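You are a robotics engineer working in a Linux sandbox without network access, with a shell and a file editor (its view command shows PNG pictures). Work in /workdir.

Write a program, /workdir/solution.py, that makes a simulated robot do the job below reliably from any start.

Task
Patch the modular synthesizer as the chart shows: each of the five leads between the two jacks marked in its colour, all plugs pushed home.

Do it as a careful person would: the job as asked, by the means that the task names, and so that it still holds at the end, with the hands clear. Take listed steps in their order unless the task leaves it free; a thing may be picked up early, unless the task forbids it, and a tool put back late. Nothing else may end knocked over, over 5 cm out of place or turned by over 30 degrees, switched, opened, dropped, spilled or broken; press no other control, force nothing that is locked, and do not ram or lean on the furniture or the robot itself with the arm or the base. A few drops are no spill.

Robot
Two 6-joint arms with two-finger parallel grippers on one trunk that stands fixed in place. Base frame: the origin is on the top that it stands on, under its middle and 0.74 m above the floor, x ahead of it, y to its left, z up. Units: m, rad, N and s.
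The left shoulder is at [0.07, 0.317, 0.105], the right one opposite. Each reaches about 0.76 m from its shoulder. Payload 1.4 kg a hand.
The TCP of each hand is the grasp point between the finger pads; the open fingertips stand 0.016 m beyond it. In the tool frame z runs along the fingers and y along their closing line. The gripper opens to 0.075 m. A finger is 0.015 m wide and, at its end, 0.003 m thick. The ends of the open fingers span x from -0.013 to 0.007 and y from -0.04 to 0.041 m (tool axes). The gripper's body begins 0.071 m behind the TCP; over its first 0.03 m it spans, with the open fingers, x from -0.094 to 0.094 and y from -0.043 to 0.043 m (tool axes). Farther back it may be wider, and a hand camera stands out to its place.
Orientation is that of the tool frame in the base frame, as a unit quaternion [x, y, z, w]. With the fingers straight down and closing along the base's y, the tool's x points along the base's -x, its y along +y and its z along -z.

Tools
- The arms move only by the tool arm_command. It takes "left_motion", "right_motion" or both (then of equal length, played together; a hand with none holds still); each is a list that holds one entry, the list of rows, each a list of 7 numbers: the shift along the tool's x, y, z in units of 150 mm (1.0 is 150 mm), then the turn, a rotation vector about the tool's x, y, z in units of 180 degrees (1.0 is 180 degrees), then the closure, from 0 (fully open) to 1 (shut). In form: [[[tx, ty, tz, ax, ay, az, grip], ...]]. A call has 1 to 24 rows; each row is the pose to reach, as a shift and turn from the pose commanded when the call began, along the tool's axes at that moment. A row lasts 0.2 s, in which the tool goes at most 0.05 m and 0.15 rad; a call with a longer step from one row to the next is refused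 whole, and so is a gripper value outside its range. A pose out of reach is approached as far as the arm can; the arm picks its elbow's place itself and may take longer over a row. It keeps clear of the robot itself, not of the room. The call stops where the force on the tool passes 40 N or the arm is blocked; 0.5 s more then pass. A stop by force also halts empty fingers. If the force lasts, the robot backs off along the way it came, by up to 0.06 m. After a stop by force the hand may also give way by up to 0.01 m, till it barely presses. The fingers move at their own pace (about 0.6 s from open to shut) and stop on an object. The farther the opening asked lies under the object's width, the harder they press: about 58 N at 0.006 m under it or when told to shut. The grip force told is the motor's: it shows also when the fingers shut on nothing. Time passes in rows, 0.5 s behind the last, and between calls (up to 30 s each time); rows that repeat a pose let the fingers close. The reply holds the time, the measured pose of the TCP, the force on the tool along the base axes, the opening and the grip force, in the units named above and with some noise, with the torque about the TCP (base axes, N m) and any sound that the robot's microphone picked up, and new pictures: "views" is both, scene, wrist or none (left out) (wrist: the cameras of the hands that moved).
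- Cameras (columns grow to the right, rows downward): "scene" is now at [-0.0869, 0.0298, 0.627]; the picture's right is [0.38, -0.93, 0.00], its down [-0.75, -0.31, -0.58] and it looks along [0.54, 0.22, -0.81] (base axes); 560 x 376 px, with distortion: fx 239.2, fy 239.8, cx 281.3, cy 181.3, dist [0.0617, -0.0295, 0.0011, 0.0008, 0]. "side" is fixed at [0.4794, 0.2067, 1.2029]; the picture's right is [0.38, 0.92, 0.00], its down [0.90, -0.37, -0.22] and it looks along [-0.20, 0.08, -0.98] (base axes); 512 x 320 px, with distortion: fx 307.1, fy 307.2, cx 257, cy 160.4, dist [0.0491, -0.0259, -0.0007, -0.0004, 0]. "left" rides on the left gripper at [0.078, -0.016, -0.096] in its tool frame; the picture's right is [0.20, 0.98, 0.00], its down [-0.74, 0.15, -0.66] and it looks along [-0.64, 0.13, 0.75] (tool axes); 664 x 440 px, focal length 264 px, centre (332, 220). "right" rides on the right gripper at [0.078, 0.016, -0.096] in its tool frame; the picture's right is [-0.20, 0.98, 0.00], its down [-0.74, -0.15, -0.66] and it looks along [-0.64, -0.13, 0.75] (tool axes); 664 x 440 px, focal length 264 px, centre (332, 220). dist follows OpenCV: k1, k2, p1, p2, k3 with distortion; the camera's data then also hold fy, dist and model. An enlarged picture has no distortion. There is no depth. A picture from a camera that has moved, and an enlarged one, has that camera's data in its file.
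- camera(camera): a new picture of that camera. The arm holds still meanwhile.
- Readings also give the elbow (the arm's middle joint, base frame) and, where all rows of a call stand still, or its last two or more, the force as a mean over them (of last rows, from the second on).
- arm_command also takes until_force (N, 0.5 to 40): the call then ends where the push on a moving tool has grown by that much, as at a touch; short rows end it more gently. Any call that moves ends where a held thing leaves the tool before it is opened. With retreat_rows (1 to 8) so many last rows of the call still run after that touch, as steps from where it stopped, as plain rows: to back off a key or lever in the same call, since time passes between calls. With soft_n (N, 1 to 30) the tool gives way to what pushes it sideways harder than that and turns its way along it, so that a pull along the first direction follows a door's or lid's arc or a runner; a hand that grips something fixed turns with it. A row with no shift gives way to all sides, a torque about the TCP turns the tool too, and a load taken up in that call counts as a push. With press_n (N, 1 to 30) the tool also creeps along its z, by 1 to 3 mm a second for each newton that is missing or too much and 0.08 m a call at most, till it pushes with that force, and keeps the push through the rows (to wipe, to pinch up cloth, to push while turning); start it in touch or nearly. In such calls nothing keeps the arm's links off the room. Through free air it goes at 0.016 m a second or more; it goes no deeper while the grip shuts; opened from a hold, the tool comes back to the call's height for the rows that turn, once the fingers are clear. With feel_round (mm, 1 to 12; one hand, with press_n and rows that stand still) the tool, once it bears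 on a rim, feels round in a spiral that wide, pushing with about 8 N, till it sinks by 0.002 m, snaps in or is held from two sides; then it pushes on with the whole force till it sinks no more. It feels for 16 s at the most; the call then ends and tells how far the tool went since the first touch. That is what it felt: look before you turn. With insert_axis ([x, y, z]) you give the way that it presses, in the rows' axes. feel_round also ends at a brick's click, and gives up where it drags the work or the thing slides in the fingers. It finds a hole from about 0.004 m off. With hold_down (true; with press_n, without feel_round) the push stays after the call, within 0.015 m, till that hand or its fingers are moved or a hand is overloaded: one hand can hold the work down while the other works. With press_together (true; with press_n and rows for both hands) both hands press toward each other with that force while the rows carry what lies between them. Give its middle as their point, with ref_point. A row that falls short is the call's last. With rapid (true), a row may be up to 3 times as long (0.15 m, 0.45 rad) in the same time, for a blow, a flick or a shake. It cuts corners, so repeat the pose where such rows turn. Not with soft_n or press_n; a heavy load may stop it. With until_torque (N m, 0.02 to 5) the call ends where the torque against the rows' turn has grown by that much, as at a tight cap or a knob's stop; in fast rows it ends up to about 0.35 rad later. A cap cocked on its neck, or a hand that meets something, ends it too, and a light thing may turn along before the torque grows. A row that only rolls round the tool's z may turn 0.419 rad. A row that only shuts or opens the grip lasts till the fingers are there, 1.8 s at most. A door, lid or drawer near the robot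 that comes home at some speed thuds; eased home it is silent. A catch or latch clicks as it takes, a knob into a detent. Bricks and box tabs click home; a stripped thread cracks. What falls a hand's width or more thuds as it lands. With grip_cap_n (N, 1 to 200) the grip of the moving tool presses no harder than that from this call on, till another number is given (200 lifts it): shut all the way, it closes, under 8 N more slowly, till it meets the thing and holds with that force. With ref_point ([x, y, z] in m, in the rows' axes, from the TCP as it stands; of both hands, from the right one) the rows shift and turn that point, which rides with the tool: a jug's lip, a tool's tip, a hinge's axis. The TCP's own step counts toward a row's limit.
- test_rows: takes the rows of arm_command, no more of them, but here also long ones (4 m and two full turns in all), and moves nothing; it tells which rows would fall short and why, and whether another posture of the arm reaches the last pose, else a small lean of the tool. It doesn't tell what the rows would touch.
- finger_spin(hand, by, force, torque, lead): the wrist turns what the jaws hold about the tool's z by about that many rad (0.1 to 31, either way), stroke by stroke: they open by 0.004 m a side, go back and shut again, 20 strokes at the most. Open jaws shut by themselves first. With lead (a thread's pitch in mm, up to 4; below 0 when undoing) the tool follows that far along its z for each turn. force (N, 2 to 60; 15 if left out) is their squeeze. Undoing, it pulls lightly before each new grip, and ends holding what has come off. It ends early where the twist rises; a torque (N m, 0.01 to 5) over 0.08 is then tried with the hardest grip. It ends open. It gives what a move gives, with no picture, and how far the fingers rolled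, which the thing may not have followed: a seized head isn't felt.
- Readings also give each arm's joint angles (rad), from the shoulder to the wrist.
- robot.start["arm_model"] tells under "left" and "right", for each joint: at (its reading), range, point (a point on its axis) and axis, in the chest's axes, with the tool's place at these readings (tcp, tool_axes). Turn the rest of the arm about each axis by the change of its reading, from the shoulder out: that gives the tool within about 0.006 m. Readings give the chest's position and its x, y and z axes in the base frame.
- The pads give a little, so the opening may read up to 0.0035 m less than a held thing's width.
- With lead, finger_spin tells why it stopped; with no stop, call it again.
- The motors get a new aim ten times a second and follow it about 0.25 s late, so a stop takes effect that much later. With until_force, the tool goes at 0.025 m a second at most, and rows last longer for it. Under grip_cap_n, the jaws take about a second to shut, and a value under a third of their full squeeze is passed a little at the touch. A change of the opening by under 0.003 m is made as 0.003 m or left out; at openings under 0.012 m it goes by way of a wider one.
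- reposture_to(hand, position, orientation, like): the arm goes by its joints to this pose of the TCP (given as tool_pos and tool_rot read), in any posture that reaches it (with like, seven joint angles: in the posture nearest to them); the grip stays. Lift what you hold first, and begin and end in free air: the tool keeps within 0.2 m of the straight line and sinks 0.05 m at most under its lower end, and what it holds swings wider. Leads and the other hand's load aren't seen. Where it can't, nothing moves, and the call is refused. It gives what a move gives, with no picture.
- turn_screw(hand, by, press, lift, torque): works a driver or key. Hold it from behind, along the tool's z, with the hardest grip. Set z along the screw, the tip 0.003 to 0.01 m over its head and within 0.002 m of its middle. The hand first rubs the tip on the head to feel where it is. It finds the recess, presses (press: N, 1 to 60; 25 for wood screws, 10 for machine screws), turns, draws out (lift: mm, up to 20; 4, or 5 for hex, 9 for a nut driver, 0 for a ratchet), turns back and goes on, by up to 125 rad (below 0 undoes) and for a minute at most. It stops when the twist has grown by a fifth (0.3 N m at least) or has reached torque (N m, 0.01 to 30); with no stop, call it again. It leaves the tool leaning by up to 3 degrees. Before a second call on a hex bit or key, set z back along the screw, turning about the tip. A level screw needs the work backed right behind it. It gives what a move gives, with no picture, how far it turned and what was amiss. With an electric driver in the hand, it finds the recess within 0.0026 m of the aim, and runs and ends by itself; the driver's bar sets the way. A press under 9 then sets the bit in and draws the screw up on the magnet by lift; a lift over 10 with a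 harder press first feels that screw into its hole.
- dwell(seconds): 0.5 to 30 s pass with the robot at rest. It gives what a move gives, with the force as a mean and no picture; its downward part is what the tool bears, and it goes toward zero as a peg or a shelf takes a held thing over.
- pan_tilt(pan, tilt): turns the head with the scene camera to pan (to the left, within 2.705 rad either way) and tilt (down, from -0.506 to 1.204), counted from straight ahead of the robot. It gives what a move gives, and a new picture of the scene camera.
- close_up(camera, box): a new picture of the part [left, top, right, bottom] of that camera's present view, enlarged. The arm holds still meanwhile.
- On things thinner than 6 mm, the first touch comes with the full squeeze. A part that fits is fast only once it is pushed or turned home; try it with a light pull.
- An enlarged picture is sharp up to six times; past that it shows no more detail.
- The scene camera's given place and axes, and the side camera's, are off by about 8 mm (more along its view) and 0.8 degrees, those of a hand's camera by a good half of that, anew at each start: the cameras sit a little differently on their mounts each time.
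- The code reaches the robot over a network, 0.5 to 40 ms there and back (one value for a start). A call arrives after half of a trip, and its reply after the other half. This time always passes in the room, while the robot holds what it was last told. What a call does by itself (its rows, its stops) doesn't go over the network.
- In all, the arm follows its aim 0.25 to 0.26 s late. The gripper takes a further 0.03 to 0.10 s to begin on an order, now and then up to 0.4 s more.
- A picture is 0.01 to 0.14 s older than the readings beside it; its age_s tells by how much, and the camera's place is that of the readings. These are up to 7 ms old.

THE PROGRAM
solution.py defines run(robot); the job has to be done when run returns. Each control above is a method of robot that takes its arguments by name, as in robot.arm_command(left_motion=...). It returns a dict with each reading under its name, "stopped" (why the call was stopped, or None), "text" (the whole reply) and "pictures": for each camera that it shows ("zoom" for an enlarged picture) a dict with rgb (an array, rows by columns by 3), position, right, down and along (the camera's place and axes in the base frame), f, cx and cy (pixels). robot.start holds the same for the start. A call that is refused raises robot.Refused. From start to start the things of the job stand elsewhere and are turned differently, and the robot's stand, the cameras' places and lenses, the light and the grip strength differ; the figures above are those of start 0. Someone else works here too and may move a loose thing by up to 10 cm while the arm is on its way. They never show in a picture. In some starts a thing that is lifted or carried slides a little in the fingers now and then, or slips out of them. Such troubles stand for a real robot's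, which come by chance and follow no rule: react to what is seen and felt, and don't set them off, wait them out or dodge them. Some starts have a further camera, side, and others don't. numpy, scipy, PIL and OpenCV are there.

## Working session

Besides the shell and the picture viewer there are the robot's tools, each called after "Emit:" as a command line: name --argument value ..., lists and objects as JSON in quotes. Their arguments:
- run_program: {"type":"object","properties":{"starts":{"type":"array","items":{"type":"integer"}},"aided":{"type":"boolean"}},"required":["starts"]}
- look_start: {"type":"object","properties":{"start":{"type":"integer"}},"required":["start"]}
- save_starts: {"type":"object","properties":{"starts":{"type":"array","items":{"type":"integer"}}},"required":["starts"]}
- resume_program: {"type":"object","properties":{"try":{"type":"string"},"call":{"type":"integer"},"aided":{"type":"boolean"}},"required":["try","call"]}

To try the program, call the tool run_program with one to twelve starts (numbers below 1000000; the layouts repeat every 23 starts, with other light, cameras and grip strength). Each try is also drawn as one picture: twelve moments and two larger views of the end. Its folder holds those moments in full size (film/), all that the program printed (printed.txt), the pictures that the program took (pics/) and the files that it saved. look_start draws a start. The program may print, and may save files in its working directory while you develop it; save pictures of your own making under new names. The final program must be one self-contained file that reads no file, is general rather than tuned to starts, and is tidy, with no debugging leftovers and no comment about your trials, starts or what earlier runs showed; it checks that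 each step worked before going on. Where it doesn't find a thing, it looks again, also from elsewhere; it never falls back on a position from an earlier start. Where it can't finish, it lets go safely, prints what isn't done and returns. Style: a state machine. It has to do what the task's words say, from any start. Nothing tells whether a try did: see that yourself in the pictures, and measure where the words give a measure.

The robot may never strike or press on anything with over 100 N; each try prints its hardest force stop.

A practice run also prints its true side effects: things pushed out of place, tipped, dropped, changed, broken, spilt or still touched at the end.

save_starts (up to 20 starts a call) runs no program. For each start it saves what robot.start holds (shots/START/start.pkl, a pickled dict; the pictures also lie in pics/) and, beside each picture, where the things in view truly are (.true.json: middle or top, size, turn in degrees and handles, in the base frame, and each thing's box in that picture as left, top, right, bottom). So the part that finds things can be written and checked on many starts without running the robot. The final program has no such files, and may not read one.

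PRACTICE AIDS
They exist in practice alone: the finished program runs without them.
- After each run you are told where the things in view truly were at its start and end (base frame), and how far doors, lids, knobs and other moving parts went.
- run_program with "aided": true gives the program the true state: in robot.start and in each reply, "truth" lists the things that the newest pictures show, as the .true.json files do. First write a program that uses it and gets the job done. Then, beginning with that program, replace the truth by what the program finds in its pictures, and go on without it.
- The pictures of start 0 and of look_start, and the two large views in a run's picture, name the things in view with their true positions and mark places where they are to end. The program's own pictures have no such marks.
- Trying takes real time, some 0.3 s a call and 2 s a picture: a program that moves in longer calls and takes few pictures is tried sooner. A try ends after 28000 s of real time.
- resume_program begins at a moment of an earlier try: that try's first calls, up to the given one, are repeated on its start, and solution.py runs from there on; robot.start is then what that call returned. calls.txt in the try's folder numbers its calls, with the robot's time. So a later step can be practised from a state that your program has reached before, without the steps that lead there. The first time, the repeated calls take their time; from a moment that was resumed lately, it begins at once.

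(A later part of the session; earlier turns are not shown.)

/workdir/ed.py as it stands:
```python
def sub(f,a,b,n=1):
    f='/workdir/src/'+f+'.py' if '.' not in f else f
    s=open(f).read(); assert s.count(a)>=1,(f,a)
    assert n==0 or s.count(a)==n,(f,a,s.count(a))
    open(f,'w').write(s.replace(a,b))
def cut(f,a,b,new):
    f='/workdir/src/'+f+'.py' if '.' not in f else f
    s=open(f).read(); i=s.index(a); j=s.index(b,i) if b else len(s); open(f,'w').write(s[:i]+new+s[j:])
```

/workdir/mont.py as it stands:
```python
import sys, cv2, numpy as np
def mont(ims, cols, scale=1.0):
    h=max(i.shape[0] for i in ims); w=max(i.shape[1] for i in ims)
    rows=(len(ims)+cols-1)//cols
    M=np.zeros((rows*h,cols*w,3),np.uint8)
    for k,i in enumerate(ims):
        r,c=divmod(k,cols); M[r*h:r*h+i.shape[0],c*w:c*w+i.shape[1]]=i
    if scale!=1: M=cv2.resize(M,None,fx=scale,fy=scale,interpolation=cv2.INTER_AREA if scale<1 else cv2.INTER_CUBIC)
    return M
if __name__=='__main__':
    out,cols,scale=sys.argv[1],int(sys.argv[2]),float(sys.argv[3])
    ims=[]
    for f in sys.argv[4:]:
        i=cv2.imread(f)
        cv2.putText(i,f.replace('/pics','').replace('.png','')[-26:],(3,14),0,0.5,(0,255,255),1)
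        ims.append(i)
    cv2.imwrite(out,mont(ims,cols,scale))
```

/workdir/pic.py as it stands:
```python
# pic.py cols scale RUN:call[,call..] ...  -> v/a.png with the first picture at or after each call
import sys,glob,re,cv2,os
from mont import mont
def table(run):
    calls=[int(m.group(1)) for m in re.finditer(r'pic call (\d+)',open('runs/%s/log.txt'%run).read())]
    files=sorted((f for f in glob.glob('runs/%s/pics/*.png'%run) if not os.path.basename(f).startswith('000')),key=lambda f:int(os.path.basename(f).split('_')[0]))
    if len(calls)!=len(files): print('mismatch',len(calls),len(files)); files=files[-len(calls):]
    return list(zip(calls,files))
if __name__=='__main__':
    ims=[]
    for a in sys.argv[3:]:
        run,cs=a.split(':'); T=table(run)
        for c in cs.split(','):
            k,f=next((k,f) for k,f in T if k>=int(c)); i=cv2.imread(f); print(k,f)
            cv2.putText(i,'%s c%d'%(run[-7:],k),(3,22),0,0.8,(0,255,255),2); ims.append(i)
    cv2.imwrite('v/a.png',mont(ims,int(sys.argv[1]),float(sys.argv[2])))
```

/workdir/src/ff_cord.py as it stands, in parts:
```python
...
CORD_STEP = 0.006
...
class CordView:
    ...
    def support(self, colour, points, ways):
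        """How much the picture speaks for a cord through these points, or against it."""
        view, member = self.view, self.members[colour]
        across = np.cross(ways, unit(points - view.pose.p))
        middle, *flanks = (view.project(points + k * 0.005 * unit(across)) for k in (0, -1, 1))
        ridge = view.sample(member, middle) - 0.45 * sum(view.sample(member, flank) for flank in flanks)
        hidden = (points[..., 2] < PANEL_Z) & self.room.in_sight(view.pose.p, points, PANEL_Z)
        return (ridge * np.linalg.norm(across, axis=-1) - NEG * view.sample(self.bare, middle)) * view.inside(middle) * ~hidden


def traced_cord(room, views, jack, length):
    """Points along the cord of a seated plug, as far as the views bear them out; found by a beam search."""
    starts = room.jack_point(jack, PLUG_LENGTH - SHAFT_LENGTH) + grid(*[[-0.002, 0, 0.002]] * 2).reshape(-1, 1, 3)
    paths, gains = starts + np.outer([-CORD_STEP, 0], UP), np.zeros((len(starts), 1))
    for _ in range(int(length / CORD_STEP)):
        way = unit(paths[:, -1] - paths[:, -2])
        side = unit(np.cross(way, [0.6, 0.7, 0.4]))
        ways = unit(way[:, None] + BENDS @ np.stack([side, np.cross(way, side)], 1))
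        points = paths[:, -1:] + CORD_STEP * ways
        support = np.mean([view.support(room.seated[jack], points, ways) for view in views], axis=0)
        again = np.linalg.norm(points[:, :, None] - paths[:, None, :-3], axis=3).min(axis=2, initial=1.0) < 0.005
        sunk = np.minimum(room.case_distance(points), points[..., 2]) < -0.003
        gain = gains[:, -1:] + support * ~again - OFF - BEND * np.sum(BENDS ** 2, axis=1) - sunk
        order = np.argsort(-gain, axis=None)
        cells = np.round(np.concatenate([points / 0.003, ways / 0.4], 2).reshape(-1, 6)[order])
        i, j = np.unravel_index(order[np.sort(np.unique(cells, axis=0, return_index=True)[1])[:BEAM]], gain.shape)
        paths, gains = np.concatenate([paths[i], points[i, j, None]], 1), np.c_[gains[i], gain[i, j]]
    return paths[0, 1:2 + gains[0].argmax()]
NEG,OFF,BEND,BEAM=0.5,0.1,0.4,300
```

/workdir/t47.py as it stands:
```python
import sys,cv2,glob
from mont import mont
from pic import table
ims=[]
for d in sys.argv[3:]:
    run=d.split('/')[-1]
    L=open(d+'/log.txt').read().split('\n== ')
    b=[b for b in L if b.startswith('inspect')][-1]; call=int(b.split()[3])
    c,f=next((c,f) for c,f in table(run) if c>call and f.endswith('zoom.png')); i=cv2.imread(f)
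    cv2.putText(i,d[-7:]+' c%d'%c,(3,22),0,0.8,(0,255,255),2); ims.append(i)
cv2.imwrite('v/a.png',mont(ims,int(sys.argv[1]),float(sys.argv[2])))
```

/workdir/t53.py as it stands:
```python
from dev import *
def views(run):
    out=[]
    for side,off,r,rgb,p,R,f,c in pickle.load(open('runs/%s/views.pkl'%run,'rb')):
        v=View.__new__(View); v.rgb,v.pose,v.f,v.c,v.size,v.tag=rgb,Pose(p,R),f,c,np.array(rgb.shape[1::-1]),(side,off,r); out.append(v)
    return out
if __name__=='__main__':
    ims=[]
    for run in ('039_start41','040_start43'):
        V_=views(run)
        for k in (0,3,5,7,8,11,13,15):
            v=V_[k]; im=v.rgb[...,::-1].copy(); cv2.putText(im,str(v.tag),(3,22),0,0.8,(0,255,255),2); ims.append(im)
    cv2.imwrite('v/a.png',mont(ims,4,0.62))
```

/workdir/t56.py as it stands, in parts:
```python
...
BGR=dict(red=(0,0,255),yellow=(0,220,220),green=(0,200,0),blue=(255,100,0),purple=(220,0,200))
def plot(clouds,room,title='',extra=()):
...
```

```bash
cd /workdir && cat exp/views.py; cat resm.sh; cat t58.py; cat t56.py | head -60; cat dbg.py; ls runs/039_start41 runs/040_start43 | head -40
```

```text
def run(robot):
    job,state=resumed(robot); L=job.left; _LIMIT[0]=10**5; out=[]
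    L.jaws=0.012
    b0=0.0 if state.__name__=='finish' else 0.5
    for side in (1,-1):
        for k,off in enumerate((70,55,40,25)):
            for r in ((0.27,0.2),(0.2,0.27))[k%2]:
                b=b0+side*np.radians(off)
                p=L.kin.eased(Pose(L.kin.base+r*heading(b)+UP*0.25,hand_rot(b+side*np.radians(70))),0.06)
                if p is None or job.room.clearance(L,p,0.012)<0.015: log('skip',side,off,r); continue
                try: job.travel(L,p)
                except Hitch as e: log('HITCH',e); continue
                v=L.look(); out.append((side,off,r,v.rgb,v.pose.p,v.pose.R,v.f,v.c))
    pickle.dump(out,open('views.pkl','wb'))
#!/bin/bash
# resm.sh EXP RUN:CALL ... : resume program for several moments (picks the snapshot by the robot's time)
cd /workdir
e=$1; shift
cat src/*.py dbg.py > solution.py
python3 - "$@" >> solution.py <<'P'
import glob,zlib,base64,sys,os,re
B={}
for a in sys.argv[1:]:
    run,call=a.split(':')
    f=sorted(glob.glob('runs/%s/state_%s_*.pkl'%(run,call)),key=os.path.getmtime)[-1]
    t=[float(l.split()[1]) for l in open('runs/%s/calls.txt'%run) if l.split() and l.split()[0]==call][0]
    print(f,t,file=sys.stderr); B[t]=base64.b64encode(zlib.compress(open(f,'rb').read()))
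print('BLOBS=%r'%B)
print("def resumed(robot): return restore(robot,BLOBS[min(BLOBS,key=lambda t:abs(t-robot.start['time']))])")
P
cat exp/$e.py >> solution.py
python3 -m py_compile solution.py
from dev import *
from t56 import plot,BGR
import t53
D=[]
for run,src,c,n in (('039_start41','038_start41',1315,'finish'),('040_start43','038_start43',725,'search')):
    job=snap(src,c,n); room=job.room; plugs=[(j,room.seated[j]) for j in job.home]; out=[]
    for side,off,r,rgb,p,R,f,c_ in pickle.load(open('runs/%s/views.pkl'%run,'rb')):
        v=View.__new__(View); v.rgb,v.pose,v.f,v.c,v.size,v.tag=rgb,Pose(p,R),f,c_,np.array(rgb.shape[1::-1]),(side,off,r)
        reg=pickle.load(open('v/reg.pkl','rb'))[len(D)][len(out)]
        panel=v.pose*Pose(reg[2],reg[3]).inverse()*room.panel
        out.append(CordView(room,job.left,v,panel))
    D.append((job,out))
SETS=[(1,3,5,7,9,11,13,15),(1,3,6,9,11,14),(2,4,6,8,10,12),(0,2,4,6,8,10,12,14),(1,4,6,9,12,14)]
def score(draw=False):
    tot=[];ims=[]
    for job,vs in D:
        room=job.room
        for sel in SETS:
            sub=[vs[i] for i in sel]; ex=[]; cl={}; n=0
            for col,js in job.marked.items():
                js=[j for j in js if j in room.seated]
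                P=[traced_cord(room,sub,j,0.2 if len(js)==2 else 0.36) for j in js]
                if len(js)==2:
                    d=np.linalg.norm(P[0][:,None]-P[1][None],axis=2); s=np.add.outer(np.arange(len(P[0])),np.arange(len(P[1])))*CORD_STEP
                    n+=bool(((d<0.006)&(abs(s-0.36)<0.04)).any())
                for path in P: ex+=[(a,b,BGR[col]) for a,b in zip(path,path[1:])]; cl[col]=np.r_[cl.get(col,np.zeros((0,3))),path]
            tot.append(n); ims.append(plot(cl,room,str(sel),ex))
    if draw: cv2.imwrite('v/a.png',mont(ims,5,0.42))
    return tot
if __name__=='__main__':
    for a in sys.argv[1:]:
        import dev; dev.NEG,dev.OFF,dev.BEND,dev.BEAM=eval(a); t=time.time(); r=score(True); print(a,r,sum(r),'%.0fs'%(time.time()-t),flush=True)
from dev import *
def reg(k):
    out=[]
    for tag,rgb,p,R,f,c in pickle.load(open('v/reg.pkl','rb'))[k]:
        v=View.__new__(View); v.rgb,v.pose,v.f,v.c,v.size,v.tag=rgb,Pose(p,R),f,c,np.array(rgb.shape[1::-1]),tag; out.append(v)
    return out
BGR=dict(red=(0,0,255),yellow=(0,220,220),green=(0,200,0),blue=(255,100,0),purple=(220,0,200))
def plot(clouds,room,title='',extra=()):
    S=1500; im=np.full((520+330,820,3),30,np.uint8)
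    top=lambda p:(int((0.54-p[1])*S),int((0.37-p[0])*S)); side=lambda p:(int((0.54-p[1])*S),int(845-p[2]*S))
    cs=room.panel.out([[x,y,0] for x,y in ((CASE_X[0],CASE_Y),(CASE_X[1],CASE_Y),(CASE_X[1],-CASE_Y),(CASE_X[0],-CASE_Y))])
    cv2.polylines(im,[np.array([top(c) for c in cs])],True,(128,128,128)); cv2.circle(im,top([0.06,0.3]),int(0.05*S),(128,128,128)); cv2.circle(im,top([0.06,0.3]),int(0.075*S),(80,80,80))
    cv2.line(im,side(cs[0]),side(cs[2]),(128,128,128))
    for j in room.seated: cv2.circle(im,top(room.jack_point(j)),10,BGR[room.seated[j]])
    for col,P in clouds.items():
        for p in P: cv2.circle(im,top(p),1,BGR[col],-1); cv2.circle(im,side(p),1,BGR[col],-1)
    for a,b,c in extra: cv2.line(im,top(a),top(b),c,1); cv2.line(im,side(a),side(b),c,1)
    cv2.putText(im,title,(3,22),0,0.7,(255,255,255),1)
    return im
def votes(views,room,colour,P):
    n=0
    for v in views:
        px=v.project(P); m=colour_maps(v)[colour]
        m=cv2.dilate(m,np.ones((3,3),np.uint8))
        n=n+v.sample(m,px)*v.inside(px)*(v.pose.into(P)[...,2]>0.03)
    return n
if __name__=='__main__':
    ims=[]
    for k,(src,c,n) in enumerate((('038_start41',1315,'finish'),('038_start43',725,'search'))):
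        room=snap(src,c,n).room; vs=reg(k)
        g=grid(np.arange(-0.17,0.14,0.003),np.arange(-0.25,0.25,0.003)).reshape(-1,1,3)+np.arange(-0.064,0.14,0.003)[None,:,None]*UP
        P=room.panel.out(g)
        for sel,need in (((2,4,6,10,12,14),3.3),((1,2,5,9,10,13),3.3),((1,2,5,9,10,13),2.7)):
            t=time.time(); sub=[vs[i] for i in sel]
            free=room.case_distance(P)>-0.002
            clouds={col:P[(votes(sub,room,col,P)>need)&free] for col in set(room.seated.values())}
            print(time.time()-t,{c:len(p) for c,p in clouds.items()})
            ims.append(plot(clouds,room,str([v.tag for v in sub[:3]])+str(need)))
    cv2.imwrite('v/a.png',mont(ims,3,0.66))


np.set_printoptions(precision=4,suppress=True,linewidth=220)
_LOG=open('log.txt','w')
def log(*a):
    print(*a,file=_LOG); _LOG.flush()
def things(r,name): return [t for t in r.get('truth',[]) if t['name']==name]
def extra(a): return [l.replace('hand out of reach, approached as far as the arm can','OOR')[:130] for l in a.reply['text'].split('\n') if not l.startswith(('left_','right_','chest','head ','time','stops so far')) and 'joints allow' not in l]
def say(a,tag=''):
    log('   ',a.side[0],tag,'t%.1f'%a.reply['time'],'p',a.pose.p.round(3),'z',a.pose.R[:,2].round(2),'f%d'%np.degrees(bearing(a.pose.R[:,0])),'err',np.round((a.pose.p-a.aim.p)*1e3,1),'F',np.array(a.reply[a.side+'_contact_force']),'o',a.opening,a.reply[a.side+'_grip_force'],*extra(a))
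def true_panel(c,yaw):
    R=exp_rot(UP*np.radians(yaw+90)); return Pose(np.array([c[0],c[1],PANEL_Z])+R@[-0.028,0,0],R)
def ps(p): return None if p is None else '%s %s ax%s dir%d pitch%d s%.2f'%(p.colour,p.middle.round(4),p.axis.round(2),np.degrees(bearing(p.axis)),np.degrees(pitch_in_hand(p)),p.score)
_N=[0]; _LIMIT=[2000]
class Spy:
    def __init__(s,r): s.r=r; s.start=r.start; s.Refused=r.Refused; s.time=0
    def __getattr__(s,n):
        def f(**k):
            if _N[0]>_LIMIT[0]: raise SystemError('call budget')
            rep=getattr(s.r,n)(**k); _N[0]+=1; s.time=rep.get('time',s.time)
            for c,p in (rep.get('pictures') or {}).items():
                log('      pic call',_N[0],n,k.get('camera',''),*[(t['name'][0],t['centre'],t['tilt']) for t in rep.get('truth',[]) if 'plug' in t['name'] and t['name'].startswith(str(_JOB[0].colour if _JOB else ''))])
            return rep
        return f
_JOB=[]
def _wrap(owner,name,show):
    f=owner[name] if isinstance(owner,dict) else getattr(owner,name)
    def g(*a,**k):
        r=f(*a,**k); show(r,*a,**k); return r
    g.__name__=name
    if isinstance(owner,dict): owner[name]=g
    else: setattr(owner,name,g)
_wrap(Arm,'follow',lambda r,a,*x,**k: say(a,'T' if k.get('turn')==0.145 else ''))
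_wrap(Room,'loose_plugs',lambda r,*a,**k: log('      loose',[ps(p) for p in r]))
_wrap(Room,'route',lambda r,*a,**k: log('      route',r[0] and len(r[0]),'gap %.3f'%r[1],'top %.2f'%max(p.p[2] for p in r[0] or [a[2]])))
_wrap(globals(),'held_plug',lambda r,*a,**k: log('      held',ps(r),'tip',r.tip))
_wrap(globals(),'fit_panel',lambda r,*a,**k: log('      panel',r[0].p,np.degrees(log_rot(r[0].R)).round(1),len(r[1]),*([{k:round(float(v),2) for k,v in r[1].items()}] if len(a[2])==15 and a[3]==0.01 and _JOB[0].room.seated else [])))
_wrap(globals(),'best_drop',lambda r,*a,**k: log('      drop',r and ps(a[2].moved(r))))
_wrap(globals(),'best_pivot',lambda r,*a,**k: log('      pivot',r and (r.spot.round(3),'push',int(np.degrees(bearing(r.push))),'slant',int(np.degrees(r.slant)),np.degrees(r.leans).round(),'L%.3f'%r.length,'strain %.3f w%d'%(a[3].moved(r.pose(0,-0.022)).strain(a[2]),np.degrees(a[3].moved(r.pose(0,-0.022)).winding)))))
_wrap(globals(),'best_stance',lambda r,*a,**k: log('      stance',a[5],'r%.3f'%a[1].kin.radius(a[2].out(jack_place(a[5]))),'pitch%d'%np.degrees(pitch_in_hand(a[3])),'%.2f'%r[0],r[1] is not None and int(np.degrees(bearing(r[1][:,0])))))
_wrap(globals(),'standing_plug',lambda r,*a,**k: log('      standing',a[3],'rise %.4f s%.2f'%(r.rise,r.score)))
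_wrap(Job,'tip_over_jack',lambda r,j: log('      tip',(r*1e3).round(1),'tilt',np.degrees((j.left.pose.R@j.held.axis)@j.panel.R)[:2].round(1),'k%.1f'%(j.farther[2]*1e3)))
_wrap(Arm,'settle',lambda r,a: log('      settle'))
_wrap(globals(),'lookout',lambda r,*a: log('      lookout',a[2].round(2),r and r.p.round(2)))
_wrap(Arm,'reaches',lambda r,*a: r or log('      unreachable'))
_wrap(Job,'choose_grip',lambda r,j,*a,**k: log('      grip',r and (j.grip.arm.side,j.grip.to_insert,j.grip.at,np.round(np.array(j.grip.gaps)*1e3).tolist(),ps(j.grip.plug),j.grip.pose.R[:,2].round(2),int(np.degrees(bearing(j.grip.pose.R[:,0]))))))
import pickle,io,base64,zlib,types
class _P(pickle.Pickler):
    def persistent_id(s,o):
        if isinstance(o,Spy): return 'robot'
        if isinstance(o,type) and globals().get(o.__name__) is o and o.__name__ in _OWN: return o.__name__
        if isinstance(o,np.ndarray) and o.size>50000: return 'big'
_OWN=('Job','Arm','Head','Room','Pose','View','Plug','Kinematics','Cord','Grip')
def snapshot(job,name):
    b=io.BytesIO(); _P(b).dump((job,name,_N[0])); open('state_%d_%s.pkl'%(_N[0],name),'wb').write(b.getvalue())
def restore(robot,blob):
    spy=Spy(robot); spy.time=robot.start.get('time',0)
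    class U(pickle.Unpickler):
        def persistent_load(s,i): return spy if i=='robot' else None if i=='big' else globals()[i]
    job,name,_N[0]=U(io.BytesIO(zlib.decompress(base64.b64decode(blob)))).load(); _JOB[:]=[job]
    for a in job.room.arms: a.__dict__.setdefault('calibrated',False)
    for k in ('shunned_rots','shunned_spots'): job.__dict__.setdefault(k,[])
    return job,getattr(job,name)
def drive(job,state,until=None,hook=None,calls=1500):
    _JOB[:]=[job]; _LIMIT[0]=_N[0]+calls
    while state:
        snapshot(job,state.__name__)
        log('==',state.__name__,job.colour,'call',_N[0],'t%.0f'%job.robot.time)
        name=state.__name__; t0=__import__('time').process_time()
        try: state=state()
        except (Hitch,job.robot.Refused) as e:
            t='SNAG' if isinstance(e,Snag) else str(e).replace('stopped in ','').replace('(left hand)','')
            log('HITCH',t); state=job.after(e)
        t0=__import__('time').process_time()-t0
        if t0>4: log('      cpu %.0f'%t0)
        if hook: hook(job,name)
        if until and until(job,name): break
    print('seated',len(job.room.seated),'home',len(job.home),'hitches',sum(job.hitches.values()))
def peek(job,name):
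    if name=='lift_clear':
        job.head.look(job.room.panel.out([0.03,0,0.04]),0.24)
def jac(kin,q):
    p=kin.tool(q); J=np.zeros((6,6))
    for i in range(6):
        d=kin.tool(q+1e-5*np.eye(6)[i]); J[:,i]=np.r_[d.p-p.p,log_rot(d.R@p.R.T)]/1e-5
    return J
def jlog(a):
    q=np.array(a.reply[a.side+'_joint angles'])[[0,1,3,4,5,6]]; qm=a.kin.joints(a.pose); qc=a.kin.joints(a.aim)
    tau=jac(a.kin,qm).T@np.r_[a.force,a.reply[a.side+'_moment']]
    log('      J dq',((qc-qm)*1e3).round(1),'tau',tau.round(2),'M',a.reply[a.side+'_moment'],'qerr',((q-qm)*1e3).round(0))
_wrap(Job,'meet_case',lambda r,j,p,w: log('      wall %.1f slant %d'%((r.spot-p.spot)@p.push*1e3,np.degrees(r.slant))))
_wrap(Job,'room_near',lambda r,j,a,p: r is j.room or log('      drift',((j.room.panel.into(p)-r.panel.into(p))*1e3).round(0)))
_wrap(globals(),'fingers_offset',lambda r,*a: log('      fingers',r is not None and (r*1e3).round(1)))
runs/039_start41:
calls.txt
film
film.png
log.txt
pics
printed.txt
solution.py
views.pkl

runs/040_start43:
calls.txt
film
film.png
log.txt
pics
printed.txt
solution.py
views.pkl
```

```bash
cd /workdir && cat src/a_geom.py src/b_panel.py; grep -n "^def \|^class \|^[A-Z_, ]* = " src/c_plug.py src/cc_find.py
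```

```text
from collections import Counter
from contextlib import suppress
from copy import copy
from itertools import product, takewhile

import cv2
import numpy as np
from scipy import ndimage
from scipy.optimize import least_squares, minimize
from scipy.spatial.transform import Rotation

UP = np.array([0.0, 0.0, 1.0])


# ------------------------------------------------------------------ geometry

def cheapest(options):
    return min(options, key=lambda option: option[0])


def unit(v):
    v = np.asarray(v, float)
    return v / np.maximum(np.linalg.norm(v, axis=-1, keepdims=True), 1e-12)


def exp_rot(v):
    return Rotation.from_rotvec(v).as_matrix()


def log_rot(R):
    return Rotation.from_matrix(R).as_rotvec()


def heading(angle):
    return np.array([np.cos(angle), np.sin(angle), 0.0])


def bearing(v):
    return float(np.arctan2(v[1], v[0]))


def wrap(angle):
    return (angle + np.pi) % (2 * np.pi) - np.pi


def hand_rot(facing, lean=0.0):
    """Tool pointing down, its camera side towards `facing`, the fingers leant that way by `lean`."""
    h = heading(facing)
    z = h * np.sin(lean) - UP * np.cos(lean)
    x = h * np.cos(lean) + UP * np.sin(lean)
    return np.column_stack([x, np.cross(z, x), z])


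def turn_between(a, b):
    return np.arccos(np.clip((np.sum(a * b, axis=(-2, -1)) - 1) / 2, -1, 1))


def least_rot(a, b):
    """The smallest rotation that takes the direction a to b."""
    return exp_rot(unit(np.cross(a, b)) * np.arccos(np.clip(a @ b, -1, 1)))


def box_distance(points, low, high):
    gap = np.maximum(low - points, points - high)
    return np.linalg.norm(np.maximum(gap, 0), axis=-1) + np.minimum(gap.max(axis=-1), 0)


def rod_distance(points, a, b):
    share = np.clip((points - a) @ (b - a) / max((b - a) @ (b - a), 1e-12), 0, 1)
    return np.linalg.norm(points - a - share[..., None] * (b - a), axis=-1)


class Pose:
    """A rigid frame: origin p and axes in the columns of R."""

    def __init__(self, p, R):
        self.p, self.R = np.array(p, float), np.array(R, float)

    def out(self, local):
        return np.asarray(local, float) @ self.R.T + self.p

    def into(self, points):
        return (np.asarray(points, float) - self.p) @ self.R

    def __mul__(self, other):
        return Pose(self.out(other.p), self.R @ other.R)

    def inverse(self):
        return Pose(-self.p @ self.R, self.R.T)

    def shifted(self, delta):
        return Pose(self.p + delta, self.R)


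class View:
    """An undistorted picture with its pinhole camera."""

    def __init__(self, picture):
        self.rgb = np.ascontiguousarray(picture["rgb"])
        axes = np.column_stack([picture["right"], picture["down"], picture["along"]])
        self.pose = Pose(picture["position"], Rotation.from_matrix(axes).as_matrix())
        self.f = float(picture["f"])
        self.c = np.array([picture["cx"], picture["cy"]], float) - 0.5
        self.size = np.array(self.rgb.shape[1::-1])

    def project(self, points):
        q = self.pose.into(points)
        return self.c + self.f * q[..., :2] / np.maximum(q[..., 2:], 1e-4)

    def rays(self, pixels):
        xy = (np.asarray(pixels, float) - self.c) / self.f
        return np.concatenate([xy, np.ones_like(xy[..., :1])], -1) @ self.pose.R.T

    def on_plane(self, pixels, frame, height=0.0):
        """Where the pixels' rays come to a height over the frame's xy plane, in that frame."""
        o, d = frame.into(self.pose.p), self.rays(pixels) @ frame.R
        return o + d * (height - o[2]) / d[..., 2:]

    def inside(self, pixels, margin=0):
        return np.all((pixels >= margin) & (pixels <= self.size - 1 - margin), axis=-1)

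    def sample(self, image, pixels):
        """The image's values at an array (rows, columns, 2) of pixels."""
        return cv2.remap(image, np.clip(pixels, -1e4, 1e4).astype(np.float32), None, cv2.INTER_LINEAR,
                         borderMode=cv2.BORDER_REPLICATE)


def grid(xs, ys):
    x, y = np.meshgrid(xs, ys, indexing="ij")
    return np.stack([x, y, np.zeros_like(x)], -1)


# ------------------------------------------------------------------ the synthesizer's panel

COLUMN_PITCH, ROW_PITCH = 0.062, 0.044
PANEL_Z, RING_RADIUS = 0.066, 0.008
CASE_X, CASE_Y = (-0.067, 0.123), 0.167
JACKS = [(column, row) for column in range(5) for row in range(3)]


def jack_place(jack):
    """A jack in the panel's frame: origin at the middle jack, x away from the robot, y to its left."""
    return np.array([(1 - jack[1]) * ROW_PITCH, (2 - jack[0]) * COLUMN_PITCH, 0.0])


JACK_PLACES = np.array([jack_place(jack) for jack in JACKS])


def whiteness(view):
    return np.log(view.rgb.min(axis=2).astype(np.float32) + 12.0)


def ring_response(view, white, frame, xs, ys, size=1.0):
    """How much each place of the frame's plane looks like a light ring, of `size` jacks, on a dark ground."""
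    step = (xs[1] - xs[0]) / size
    pixels = view.project(frame.out(grid(xs, ys)))
    flat = view.sample(white, pixels)
    n = int(0.0115 / step) + 1
    dx, dy = np.mgrid[-n:n + 1, -n:n + 1] * step
    radius, sector = np.hypot(dx, dy), np.floor(np.arctan2(dy, dx) / (np.pi / 4)) % 8
    contrasts = []
    for k in range(8):
        ring = (sector == k) & (radius > 0.0047) & (radius < 0.0074)
        ground = (sector == k) & (radius > 0.0087) & (radius < 0.0108)
        contrasts.append(cv2.filter2D(flat, -1, (ring / ring.sum() - ground / ground.sum()).astype(np.float32)))
    response = np.sort(contrasts, axis=0)[1:4].mean(axis=0)
    return np.clip(response, 0, 0.6) * view.inside(pixels, 2)


def ring_centre(view, white, frame, guess):
    """The middle of the ring near `guess` from its outer edge, and the share of the edge that was seen."""
    angles = np.linspace(0, 2 * np.pi, 48, endpoint=False)
    spokes = np.column_stack([np.cos(angles), np.sin(angles), 0 * angles])
    radii = np.arange(0.0052, 0.0109, 0.00015)
    centre, share = np.array(guess, float), 0.0
    for _ in range(2):
        pixels = view.project(frame.out(centre + spokes[:, None] * radii[None, :, None]))
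        profile = ndimage.gaussian_filter1d(np.exp(view.sample(white, pixels)), 2, axis=1)
        drop = -np.gradient(profile, axis=1)
        weight = np.maximum(drop - 0.6 * drop.max(axis=1, keepdims=True), 0) + 1e-9
        edge = (weight * radii).sum(axis=1) / weight.sum(axis=1)
        good = view.inside(pixels).all(axis=1) & (profile[:, 4] > 1.35 * profile[:, -5])
        basis = np.column_stack([spokes[:, :2], np.ones(len(angles))])
        fit = np.array([0.0, 0.0, RING_RADIUS])
        for band in (0.002, 0.001, 0.0006, 0.0004):
            used = good & (np.abs(edge - basis @ fit) < band)
            if used.sum() < 22:
                return centre, 0.0
            fit = np.linalg.lstsq(basis[used], edge[used], rcond=None)[0]
        if abs(fit[2] - RING_RADIUS) > 0.0012:
            return centre, 0.0
        centre, share = centre + [fit[0], fit[1], 0.0], used.mean()
    return centre, share
src/c_plug.py:6:CHROMA = {"red": [(1.35, -0.25), (0.85, -0.10)], "yellow": [(0.18, -1.0)], "green": [(-0.72, -0.85)],
src/c_plug.py:10:SHAFT = [(0.0, 0.0017), (0.0025, 0.0032), (0.030, 0.0032)]
src/c_plug.py:11:BARREL = [(0.030, 0.006), (0.031, 0.007), (0.062, 0.007), (0.065, 0.0052)]
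src/c_plug.py:12:BOOT = [(0.065, 0.0042), (0.075, 0.0028)]
src/c_plug.py:13:SHAFT_LENGTH, BARREL_MIDDLE, BARREL_RADIUS, PLUG_LENGTH = 0.030, 0.0475, 0.007, 0.075
src/c_plug.py:16:def colour_maps(view):
src/c_plug.py:27:class Plug:
src/c_plug.py:51:def silhouette(view, frame, outline, count):
src/c_plug.py:69:def barrel_outline(view, frame):
src/c_plug.py:83:def frame_depth(view, frame):
src/c_plug.py:87:def colour_edges(view, colour, spots, normals, reach, width):
src/c_plug.py:107:def fit_plug(view, plug, prior, hidden=None, reaches=(0.007, 0.004, 0.002, 0.001, 0.001)):
src/c_plug.py:143:def bar_kernel(angle, step, along, across):
src/c_plug.py:152:def tip_evidence(view, plug):
src/c_plug.py:169:def colour_beyond(view, plug):
src/c_plug.py:179:def resting_height(axis):
src/c_plug.py:184:def off_surface(plug, height):
src/c_plug.py:190:def tracked_plug(view, known, height):
src/c_plug.py:202:def resting_plug(view, colour, place, along, height):
src/c_plug.py:221:def lying_plugs(view, colour, centre, half, height, in_sight):
src/c_plug.py:251:def litter_round(view, plug, colours):
src/c_plug.py:261:def standing_plug(view, colour, panel, jack):
src/c_plug.py:273:def caught_cords(view, panel, jack):
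src/c_plug.py:298:PINCH, FINGERTIP = np.array([-0.002, 0.0, 0.011]), 0.016
src/c_plug.py:299:PINCH_AT, CORD_AT, SHAFT_AT = 0.051, 0.088, 0.016
src/c_plug.py:300:RADIUS_AT = {PINCH_AT: BARREL_RADIUS, CORD_AT: 0.0022, SHAFT_AT: 0.0032}
src/c_plug.py:302:FINGER_END = np.array([(-0.012, 0.0001, 0.0075), (-0.005, 0.0001, 0.0155), (0.0062, 0.0001, 0.0155),
src/c_plug.py:306:def fingers_offset(view, opening):
src/c_plug.py:329:def pitch_in_hand(held):
src/c_plug.py:334:def pinch_on(held):
src/c_plug.py:339:def plug_in_hand(colour, pitch, pinch=PINCH, behind_tip=PINCH_AT):
src/c_plug.py:344:def shaft_end(view, plug):
src/c_plug.py:363:def held_plug(view, expected):
src/cc_find.py:5:def plug_response(view, colour, frame, xs, ys):
src/cc_find.py:16:def search_panel(view, guess, jacks, reach, turn, plugs=(), about=np.zeros(3)):
src/cc_find.py:41:def ring_mark(view, white, panel, jack, window):
src/cc_find.py:54:def plug_mark(view, panel, jack, colour, window):
src/cc_find.py:69:def fit_panel(view, guess, jacks, tilt_doubt, plugs=()):
src/cc_find.py:98:def panel_near(view, guess, place, jacks, plugs=(), tilt_doubt=0.1):
```

```bash
cd /workdir && sed -n 1,50p src/c_plug.py; sed -n 248,345p src/c_plug.py; sed -n 95,113p src/cc_find.py; cat dev.py
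```

```text
# ------------------------------------------------------------------ colours and plugs

# Log ratios red/green and blue/green.
CHROMA = {"red": [(1.35, -0.25), (0.85, -0.10)], "yellow": [(0.18, -1.0)], "green": [(-0.72, -0.85)],
          "blue": [(-0.52, 0.60)], "purple": [(0.68, 0.74)], "ground": [(0.23, -0.42), (0.04, -0.08), (0.58, -0.50)]}

# Outlines as (distance behind the tip, radius).
SHAFT = [(0.0, 0.0017), (0.0025, 0.0032), (0.030, 0.0032)]
BARREL = [(0.030, 0.006), (0.031, 0.007), (0.062, 0.007), (0.065, 0.0052)]
BOOT = [(0.065, 0.0042), (0.075, 0.0028)]
SHAFT_LENGTH, BARREL_MIDDLE, BARREL_RADIUS, PLUG_LENGTH = 0.030, 0.0475, 0.007, 0.075


def colour_maps(view):
    """For each lead colour, how surely each pixel has it (0 to 1)."""
    if not hasattr(view, "maps"):
        log = np.log(cv2.GaussianBlur(view.rgb.astype(np.float32), (0, 0), 0.7) + 7.0)
        a, b = log[..., 0] - log[..., 1], log[..., 2] - log[..., 1]
        weights = {name: sum(np.exp(-np.hypot(a - p, b - q) / 0.09) for p, q in shades) for name, shades in CHROMA.items()}
        total = sum(weights.values()) + 1e-30
        view.maps = {name: (weight / total).astype(np.float32) for name, weight in weights.items() if name != "ground"}
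    return view.maps


class Plug:
    """A plug by the middle of its barrel and the direction in which its tip points."""

    def __init__(self, colour, middle, axis, score=0.0):
        self.colour, self.middle, self.axis, self.score = colour, np.array(middle, float), unit(axis), score

    def point(self, behind_tip):
        return self.middle + (BARREL_MIDDLE - behind_tip) * self.axis

    @property
    def tip(self):
        return self.point(0.0)

    def moved(self, pose):
        return Plug(self.colour, pose.out(self.middle), pose.R @ self.axis, self.score)

    def shifted(self, delta):
        return Plug(self.colour, self.middle + delta, self.axis, self.score)

    def frame(self, eye):
        side = unit(np.cross(self.axis, eye - self.middle))
        return Pose(self.middle, np.column_stack([self.axis, side, np.cross(self.axis, side)]))


    return plugs


def litter_round(view, plug, colours):
    """Places round a plug, at its height, where the picture shows other parts of leads of these colours."""
    places = plug.middle + grid(*[np.arange(-0.07, 0.07, 0.002)] * 2).reshape(-1, 3)
    pixels, scale = view.project(places), view.f / view.pose.into(plug.middle)[2]
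    own = np.any([rod_distance(pixels, *view.project([plug.point(a), plug.point(b)])) < radius * scale
                  for a, b, radius in ((0.0, 0.102, 0.005), (0.034, 0.062, 0.0095))], axis=0)
    member = view.sample(sum(colour_maps(view)[colour] for colour in colours), pixels[None])[0]
    return places[(member > 0.6) & view.inside(pixels) & ~own]


def standing_plug(view, colour, panel, jack):
    """The plug that stands in a jack; its `rise` tells by how much it is short of home."""
    def prior(plug):
        return np.r_[(panel.into(plug.middle) - jack_place(jack))[:2] / 0.0003, (plug.axis @ panel.R)[:2] / 0.02]

    middles = [panel.out(jack_place(jack) + UP * (BARREL_MIDDLE - depth)) for depth in (SHAFT_LENGTH, 0.021, 0.012)]
    plug = max((fit_plug(view, Plug(colour, middle, -panel.R[:, 2]), prior, reaches=(0.004, 0.002, 0.0015))
                for middle in middles), key=lambda fit: fit.score)
    plug.rise = panel.into(plug.middle)[2] - BARREL_MIDDLE + SHAFT_LENGTH
    return plug


def caught_cords(view, panel, jack):
    """Cords that run out from under a standing plug's barrel, the clearest first.

    Each is given by its place a little way out, its direction, and the side on which it passes the shaft (panel's frame).
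    """
    foot, eye, runs = jack_place(jack), panel.into(view.pose.p), []
    for angle, turn, slope in product(np.radians(np.arange(0, 360, 10)), np.radians([-120, -90, -65, 65, 90, 120]), (0, 0.25, 0.5)):
        runs.append((foot + 0.0055 * heading(angle) + 0.002 * UP, unit(heading(angle + turn) + slope * UP), heading(angle)))
    starts, ways, sides = np.transpose(runs, (1, 0, 2))
    points = starts[:, None] + np.linspace(0.003, 0.024, 15)[:, None] * ways[:, None]
    flank = 0.0042 * unit(np.cross(ways[:, None], eye - points))
    spot, top = view.project(panel.out([foot + 0.002 * UP, foot + 0.036 * UP]))
    pixels = [view.project(panel.out(points + k * flank)) for k in (0, -1, 1)]
    seen = rod_distance(pixels[0], spot, top) > 0.0085 * view.f / np.linalg.norm(eye - foot)
    scores = np.max([np.sum(seen * (view.sample(member, pixels[0]) - 0.7 * view.sample(member, pixels[1])
                                    - 0.7 * view.sample(member, pixels[2])), axis=1)
                     for member in colour_maps(view).values()], axis=0) / np.maximum(seen.sum(axis=1), 9)
    cords = []
    for k in np.argsort(-scores):
        if scores[k] > 0.5 and all(ways[k] @ way < 0.5 for _, way, _ in cords):
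            cords.append((starts[k] + 0.023 * ways[k], ways[k], sides[k]))
    return cords


# Where the pads hold a plug, in the tool frame, and how far behind its tip: by the barrel, the cord or the shaft.
PINCH, FINGERTIP = np.array([-0.002, 0.0, 0.011]), 0.016
PINCH_AT, CORD_AT, SHAFT_AT = 0.051, 0.088, 0.016
RADIUS_AT = {PINCH_AT: BARREL_RADIUS, CORD_AT: 0.0022, SHAFT_AT: 0.0032}
# The outline of a finger's end as its hand's camera sees it, from the pad round to the back (x, y beyond the pad, z).
FINGER_END = np.array([(-0.012, 0.0001, 0.0075), (-0.005, 0.0001, 0.0155), (0.0062, 0.0001, 0.0155),
                       (0.0065, 0.0025, 0.0155), (0.007, 0.0052, 0.0)])


def fingers_offset(view, opening):
    """How far off their place the open fingers' ends are seen, in a view given in the tool frame; None if they are not seen."""
    millimetre = 0.001 * view.f / view.pose.into(PINCH)[2]
    light = np.log(cv2.GaussianBlur(view.rgb.astype(np.float32).mean(axis=2), (0, 0), 0.4 * millimetre) + 25)
    slopes = np.dstack(np.gradient(light)[::-1]) * millimetre
    shifts = millimetre * grid(*[np.arange(-12, 12, 0.15)] * 2).reshape(-1, 3)[:, :2]
    ends, rays = [], []
    for side in (-1, 1):
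        corners = (FINGER_END + [0, opening / 2, 0]) * [1, side, 1]
        pixels = view.project(corners)
        spots = np.linspace(pixels[:-1], pixels[1:], 13)[1::2].reshape(-1, 2)
        normals = np.tile(side * unit(np.diff(pixels, axis=0)) @ [[0, -1], [1, 0]], (6, 1))
        slope = view.sample(slopes, shifts[:, None] + spots)
        match = np.mean(np.sum(slope * normals, axis=2) / (np.linalg.norm(slope, axis=2) + 0.15), axis=1)
        if match.max() < 0.58:
            return None
        ends.append(corners[2])
        rays.append(view.rays(pixels[2] + shifts[match.argmax()]))
    lengths, miss = np.linalg.lstsq(np.c_[-rays[0], rays[1]], ends[1] - ends[0], rcond=None)[:2]
    offset = view.pose.p + (lengths @ rays - ends[0] - ends[1]) / 2
    return offset if np.sqrt(miss.sum()) < 0.0015 and np.linalg.norm(offset) < 0.025 else None


def pitch_in_hand(held):
    """The angle from the fingers' direction to a held plug's, counted towards the camera's side."""
    return float(np.arctan2(held.axis[0], held.axis[2]))


def pinch_on(held):
    """The point of a held plug's axis that lies between the pads."""
    return held.middle + (PINCH - held.middle) @ held.axis * held.axis


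def plug_in_hand(colour, pitch, pinch=PINCH, behind_tip=PINCH_AT):
    axis = np.array([np.sin(pitch), 0, np.cos(pitch)])
    return Plug(colour, pinch + (behind_tip - BARREL_MIDDLE) * axis, axis)


def shaft_end(view, plug):
    """The pixel of the plug's tip, by the outline of the shaft's end near where it is expected; None if it is not seen."""
    return (panel, seen) if seen else (guess, {})


def panel_near(view, guess, place, jacks, plugs=(), tilt_doubt=0.1):
    """The panel in a hand's picture, and the jacks that bear it out; round a `place` it lies close to the guess.

    As all rows and columns look alike, the neighbouring ones are tried too, by the rings and plugs in view.
    """
    about, white, options = guess.into(place) * [1, 1, 0], whiteness(view), []
    found = search_panel(view, guess, jacks, COLUMN_PITCH / 2, 0.15, plugs, about)
    panel, seen = fit_panel(view, found, jacks, tilt_doubt, plugs)
    rings = [jack for jack in product(range(-1, 6), range(-1, 4)) if seen and ring_mark(view, white, panel, jack, 0.002)]
    for columns, rows in product((-1, 0, 1), repeat=2):
        moved = panel.shifted(panel.R @ [-rows * ROW_PITCH, -columns * COLUMN_PITCH, 0])
        support = sum((column - columns, row - rows) in jacks for column, row in rings)
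        support += sum(3 * plug_response(view, colour, moved, *jack_place(jack)[:2, None]).item() for jack, colour in plugs)
        options.append((np.sum((guess.into(moved.out(about)) - about)[:2] ** 2) / (ROW_PITCH / 2) ** 2 - support, moved))
    moved = cheapest(options)[1]
    return (panel, seen) if np.allclose(moved.p, panel.p) else fit_panel(view, moved, jacks, tilt_doubt, plugs)
import glob,json,time,pickle,sys
for _f in sorted(glob.glob('/workdir/src/*.py')): exec(compile(open(_f).read(),_f,'exec'))
from util import load,save
from mont import mont
def V(f): return View(load(f))
def true_panel(c,yaw):
    R=exp_rot(UP*np.radians(yaw+90)); return Pose(np.array([c[0],c[1],PANEL_Z])+R@[-0.028,0,0],R)
def draw(v,plugs,im=None):
    im=v.rgb.copy() if im is None else im
    for p in plugs:
        fr=p.frame(v.pose.p)
        for o in (BARREL,SHAFT,BOOT):
            h=silhouette(v,fr,o,10)[3]
            cv2.polylines(im,[np.round(h*8).astype(np.int32)],True,(0,255,255),1,cv2.LINE_AA,3)
        u=v.project(p.middle); cv2.putText(im,'%.2f'%p.score,(int(u[0])+12,int(u[1])),0,0.4,(255,255,255),1)
    return im
def truth(s):
    T={}
    for f in sorted(glob.glob('/workdir/shots/%d/pics/*.true.json'%s)):
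        d=json.load(open(f))
        for t in (d if isinstance(d,list) else d.get('things',d)): T[(t['name'],tuple(t['centre']))]=t
    return list(T.values())
def start_of(s):
    class R: start=pickle.load(open('/workdir/shots/%d/start.pkl'%s,'rb'))
    return R
def panel_of(s):
    t=[t for k in range(s%23,40,23) for t in truth(k) if 'synth' in t['name']]; return true_panel(t[0]['centre'],t[0]['yaw']) if t else None
def ps(p): return None if p is None else '%s %s tilt%d dir%d pitch%.1f s%.2f'%(p.colour,p.middle.round(4),np.degrees(np.arccos(-p.axis[2])),np.degrees(bearing(p.axis)),np.degrees(pitch_in_hand(p)),p.score)
def room_of(s,panel=None):
    R=start_of(s); room=Room([Arm(R,'left'),Arm(R,'right')]); room.panel=panel or panel_of(s); room.chart=chart_frame(room.panel); return room
np.set_printoptions(precision=4,suppress=True,linewidth=200)
def snap(run,call,name='*'):
    f=sorted(glob.glob('/workdir/runs/%s/state_%s_%s.pkl'%(run,call,name)),key=__import__('os').path.getmtime)[-1]
    class U(pickle.Unpickler):
        def persistent_load(s,i): return None if i in('robot','big') else globals()[i]
    return U(open(f,'rb')).load()[0]
```

```bash
cd /workdir && python3 t47.py 2 0.8 runs/038_start41 runs/038_start43 runs/038_start38 runs/038_start40 2>&1 | tail -3; ls -la v/a.png
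```

```text
-rw-r--r-- 1 agent agent 995383 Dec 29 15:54 v/a.png
```

View /workdir/v/a.png

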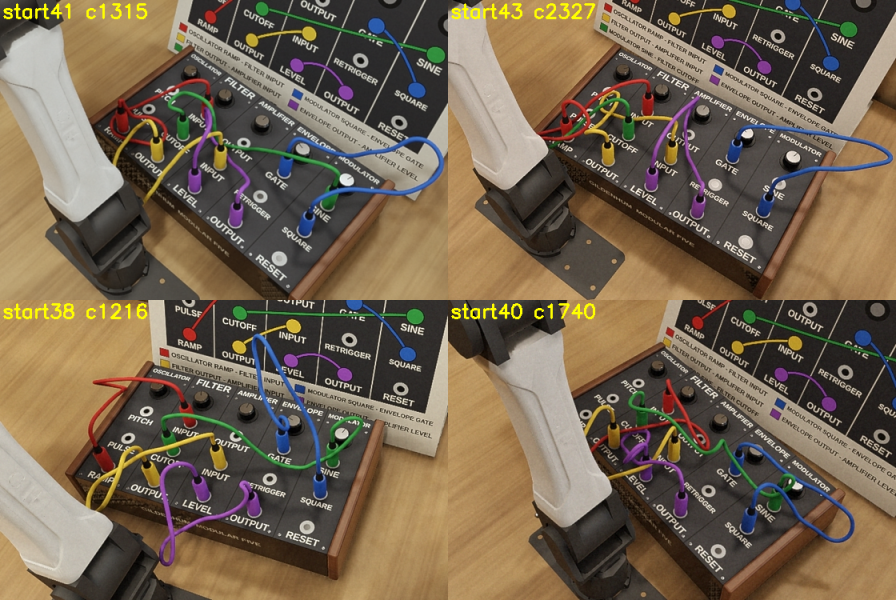

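```bash
cd /workdir && cat > e1.py <<'E'
exec(open('ed.py').read())
sub('ff_cord','- NEG * view','- 0.25 * view')
sub('ff_cord','- OFF - BEND * np','- 0.12 - 0.4 * np')
sub('ff_cord','[1])[:BEAM]]','[1])[:300]]')
sub('ff_cord','\nNEG,OFF,BEND,BEAM=0.5,0.1,0.4,300','')
E
python3 e1.py; tail -5 src/ff_cord.py
cat > t59.py <<'E'
from t58 import *
T=[]
ims=[]
for job,vs in D:
    room=job.room; sub=[vs[i] for i in (1,3,5,7,9,11,13,15)]
    tr={j:traced_cord(room,sub,j,0.2 if list(room.seated.values()).count(c)==2 else 0.36) for j,c in room.seated.items()}
    T.append(tr); ex=[];cl={}
    for j,path in tr.items():
        col=room.seated[j]; ex+=[(a,b,BGR[col]) for a,b in zip(path,path[1:])]; cl[col]=np.r_[cl.get(col,np.zeros((0,3))),path]
        r=np.hypot(*(path-job.left.kin.base)[:,:2].T); k=r.argmin(); print(j,col,len(path),'rmin %.3f at s=%.3f z=%.3f'%(r[k],k*CORD_STEP,path[k,2]))
    ims.append(plot(cl,room,'',ex))
pickle.dump(T,open('v/traces.pkl','wb'))
cv2.imwrite('v/a.png',mont(ims,2,0.9))
E
python3 t59.py
```

```text
        order = np.argsort(-gain, axis=None)
        cells = np.round(np.concatenate([points / 0.003, ways / 0.4], 2).reshape(-1, 6)[order])
        i, j = np.unravel_index(order[np.sort(np.unique(cells, axis=0, return_index=True)[1])[:300]], gain.shape)
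        paths, gains = np.concatenate([paths[i], points[i, j, None]], 1), np.c_[gains[i], gain[i, j]]
    return paths[0, 1:2 + gains[0].argmax()]
(2, 1) yellow 34 rmin 0.044 at s=0.174 z=0.055
(1, 2) yellow 34 rmin 0.044 at s=0.180 z=0.058
(3, 2) purple 34 rmin 0.135 at s=0.000 z=0.111
(2, 2) purple 34 rmin 0.111 at s=0.000 z=0.111
(1, 1) green 34 rmin 0.157 at s=0.000 z=0.111
(4, 0) green 34 rmin 0.169 at s=0.198 z=0.082
(3, 0) blue 34 rmin 0.213 at s=0.000 z=0.111
(4, 1) blue 34 rmin 0.210 at s=0.012 z=0.123
(1, 0) red 34 rmin 0.136 at s=0.198 z=0.071
(0, 2) red 34 rmin 0.146 at s=0.060 z=0.102
(2, 1) yellow 34 rmin 0.149 at s=0.108 z=0.085
(1, 2) yellow 34 rmin 0.086 at s=0.042 z=0.127
(3, 2) purple 34 rmin 0.179 at s=0.000 z=0.111
(2, 2) purple 34 rmin 0.132 at s=0.012 z=0.123
(1, 1) green 58 rmin 0.119 at s=0.162 z=0.096
```

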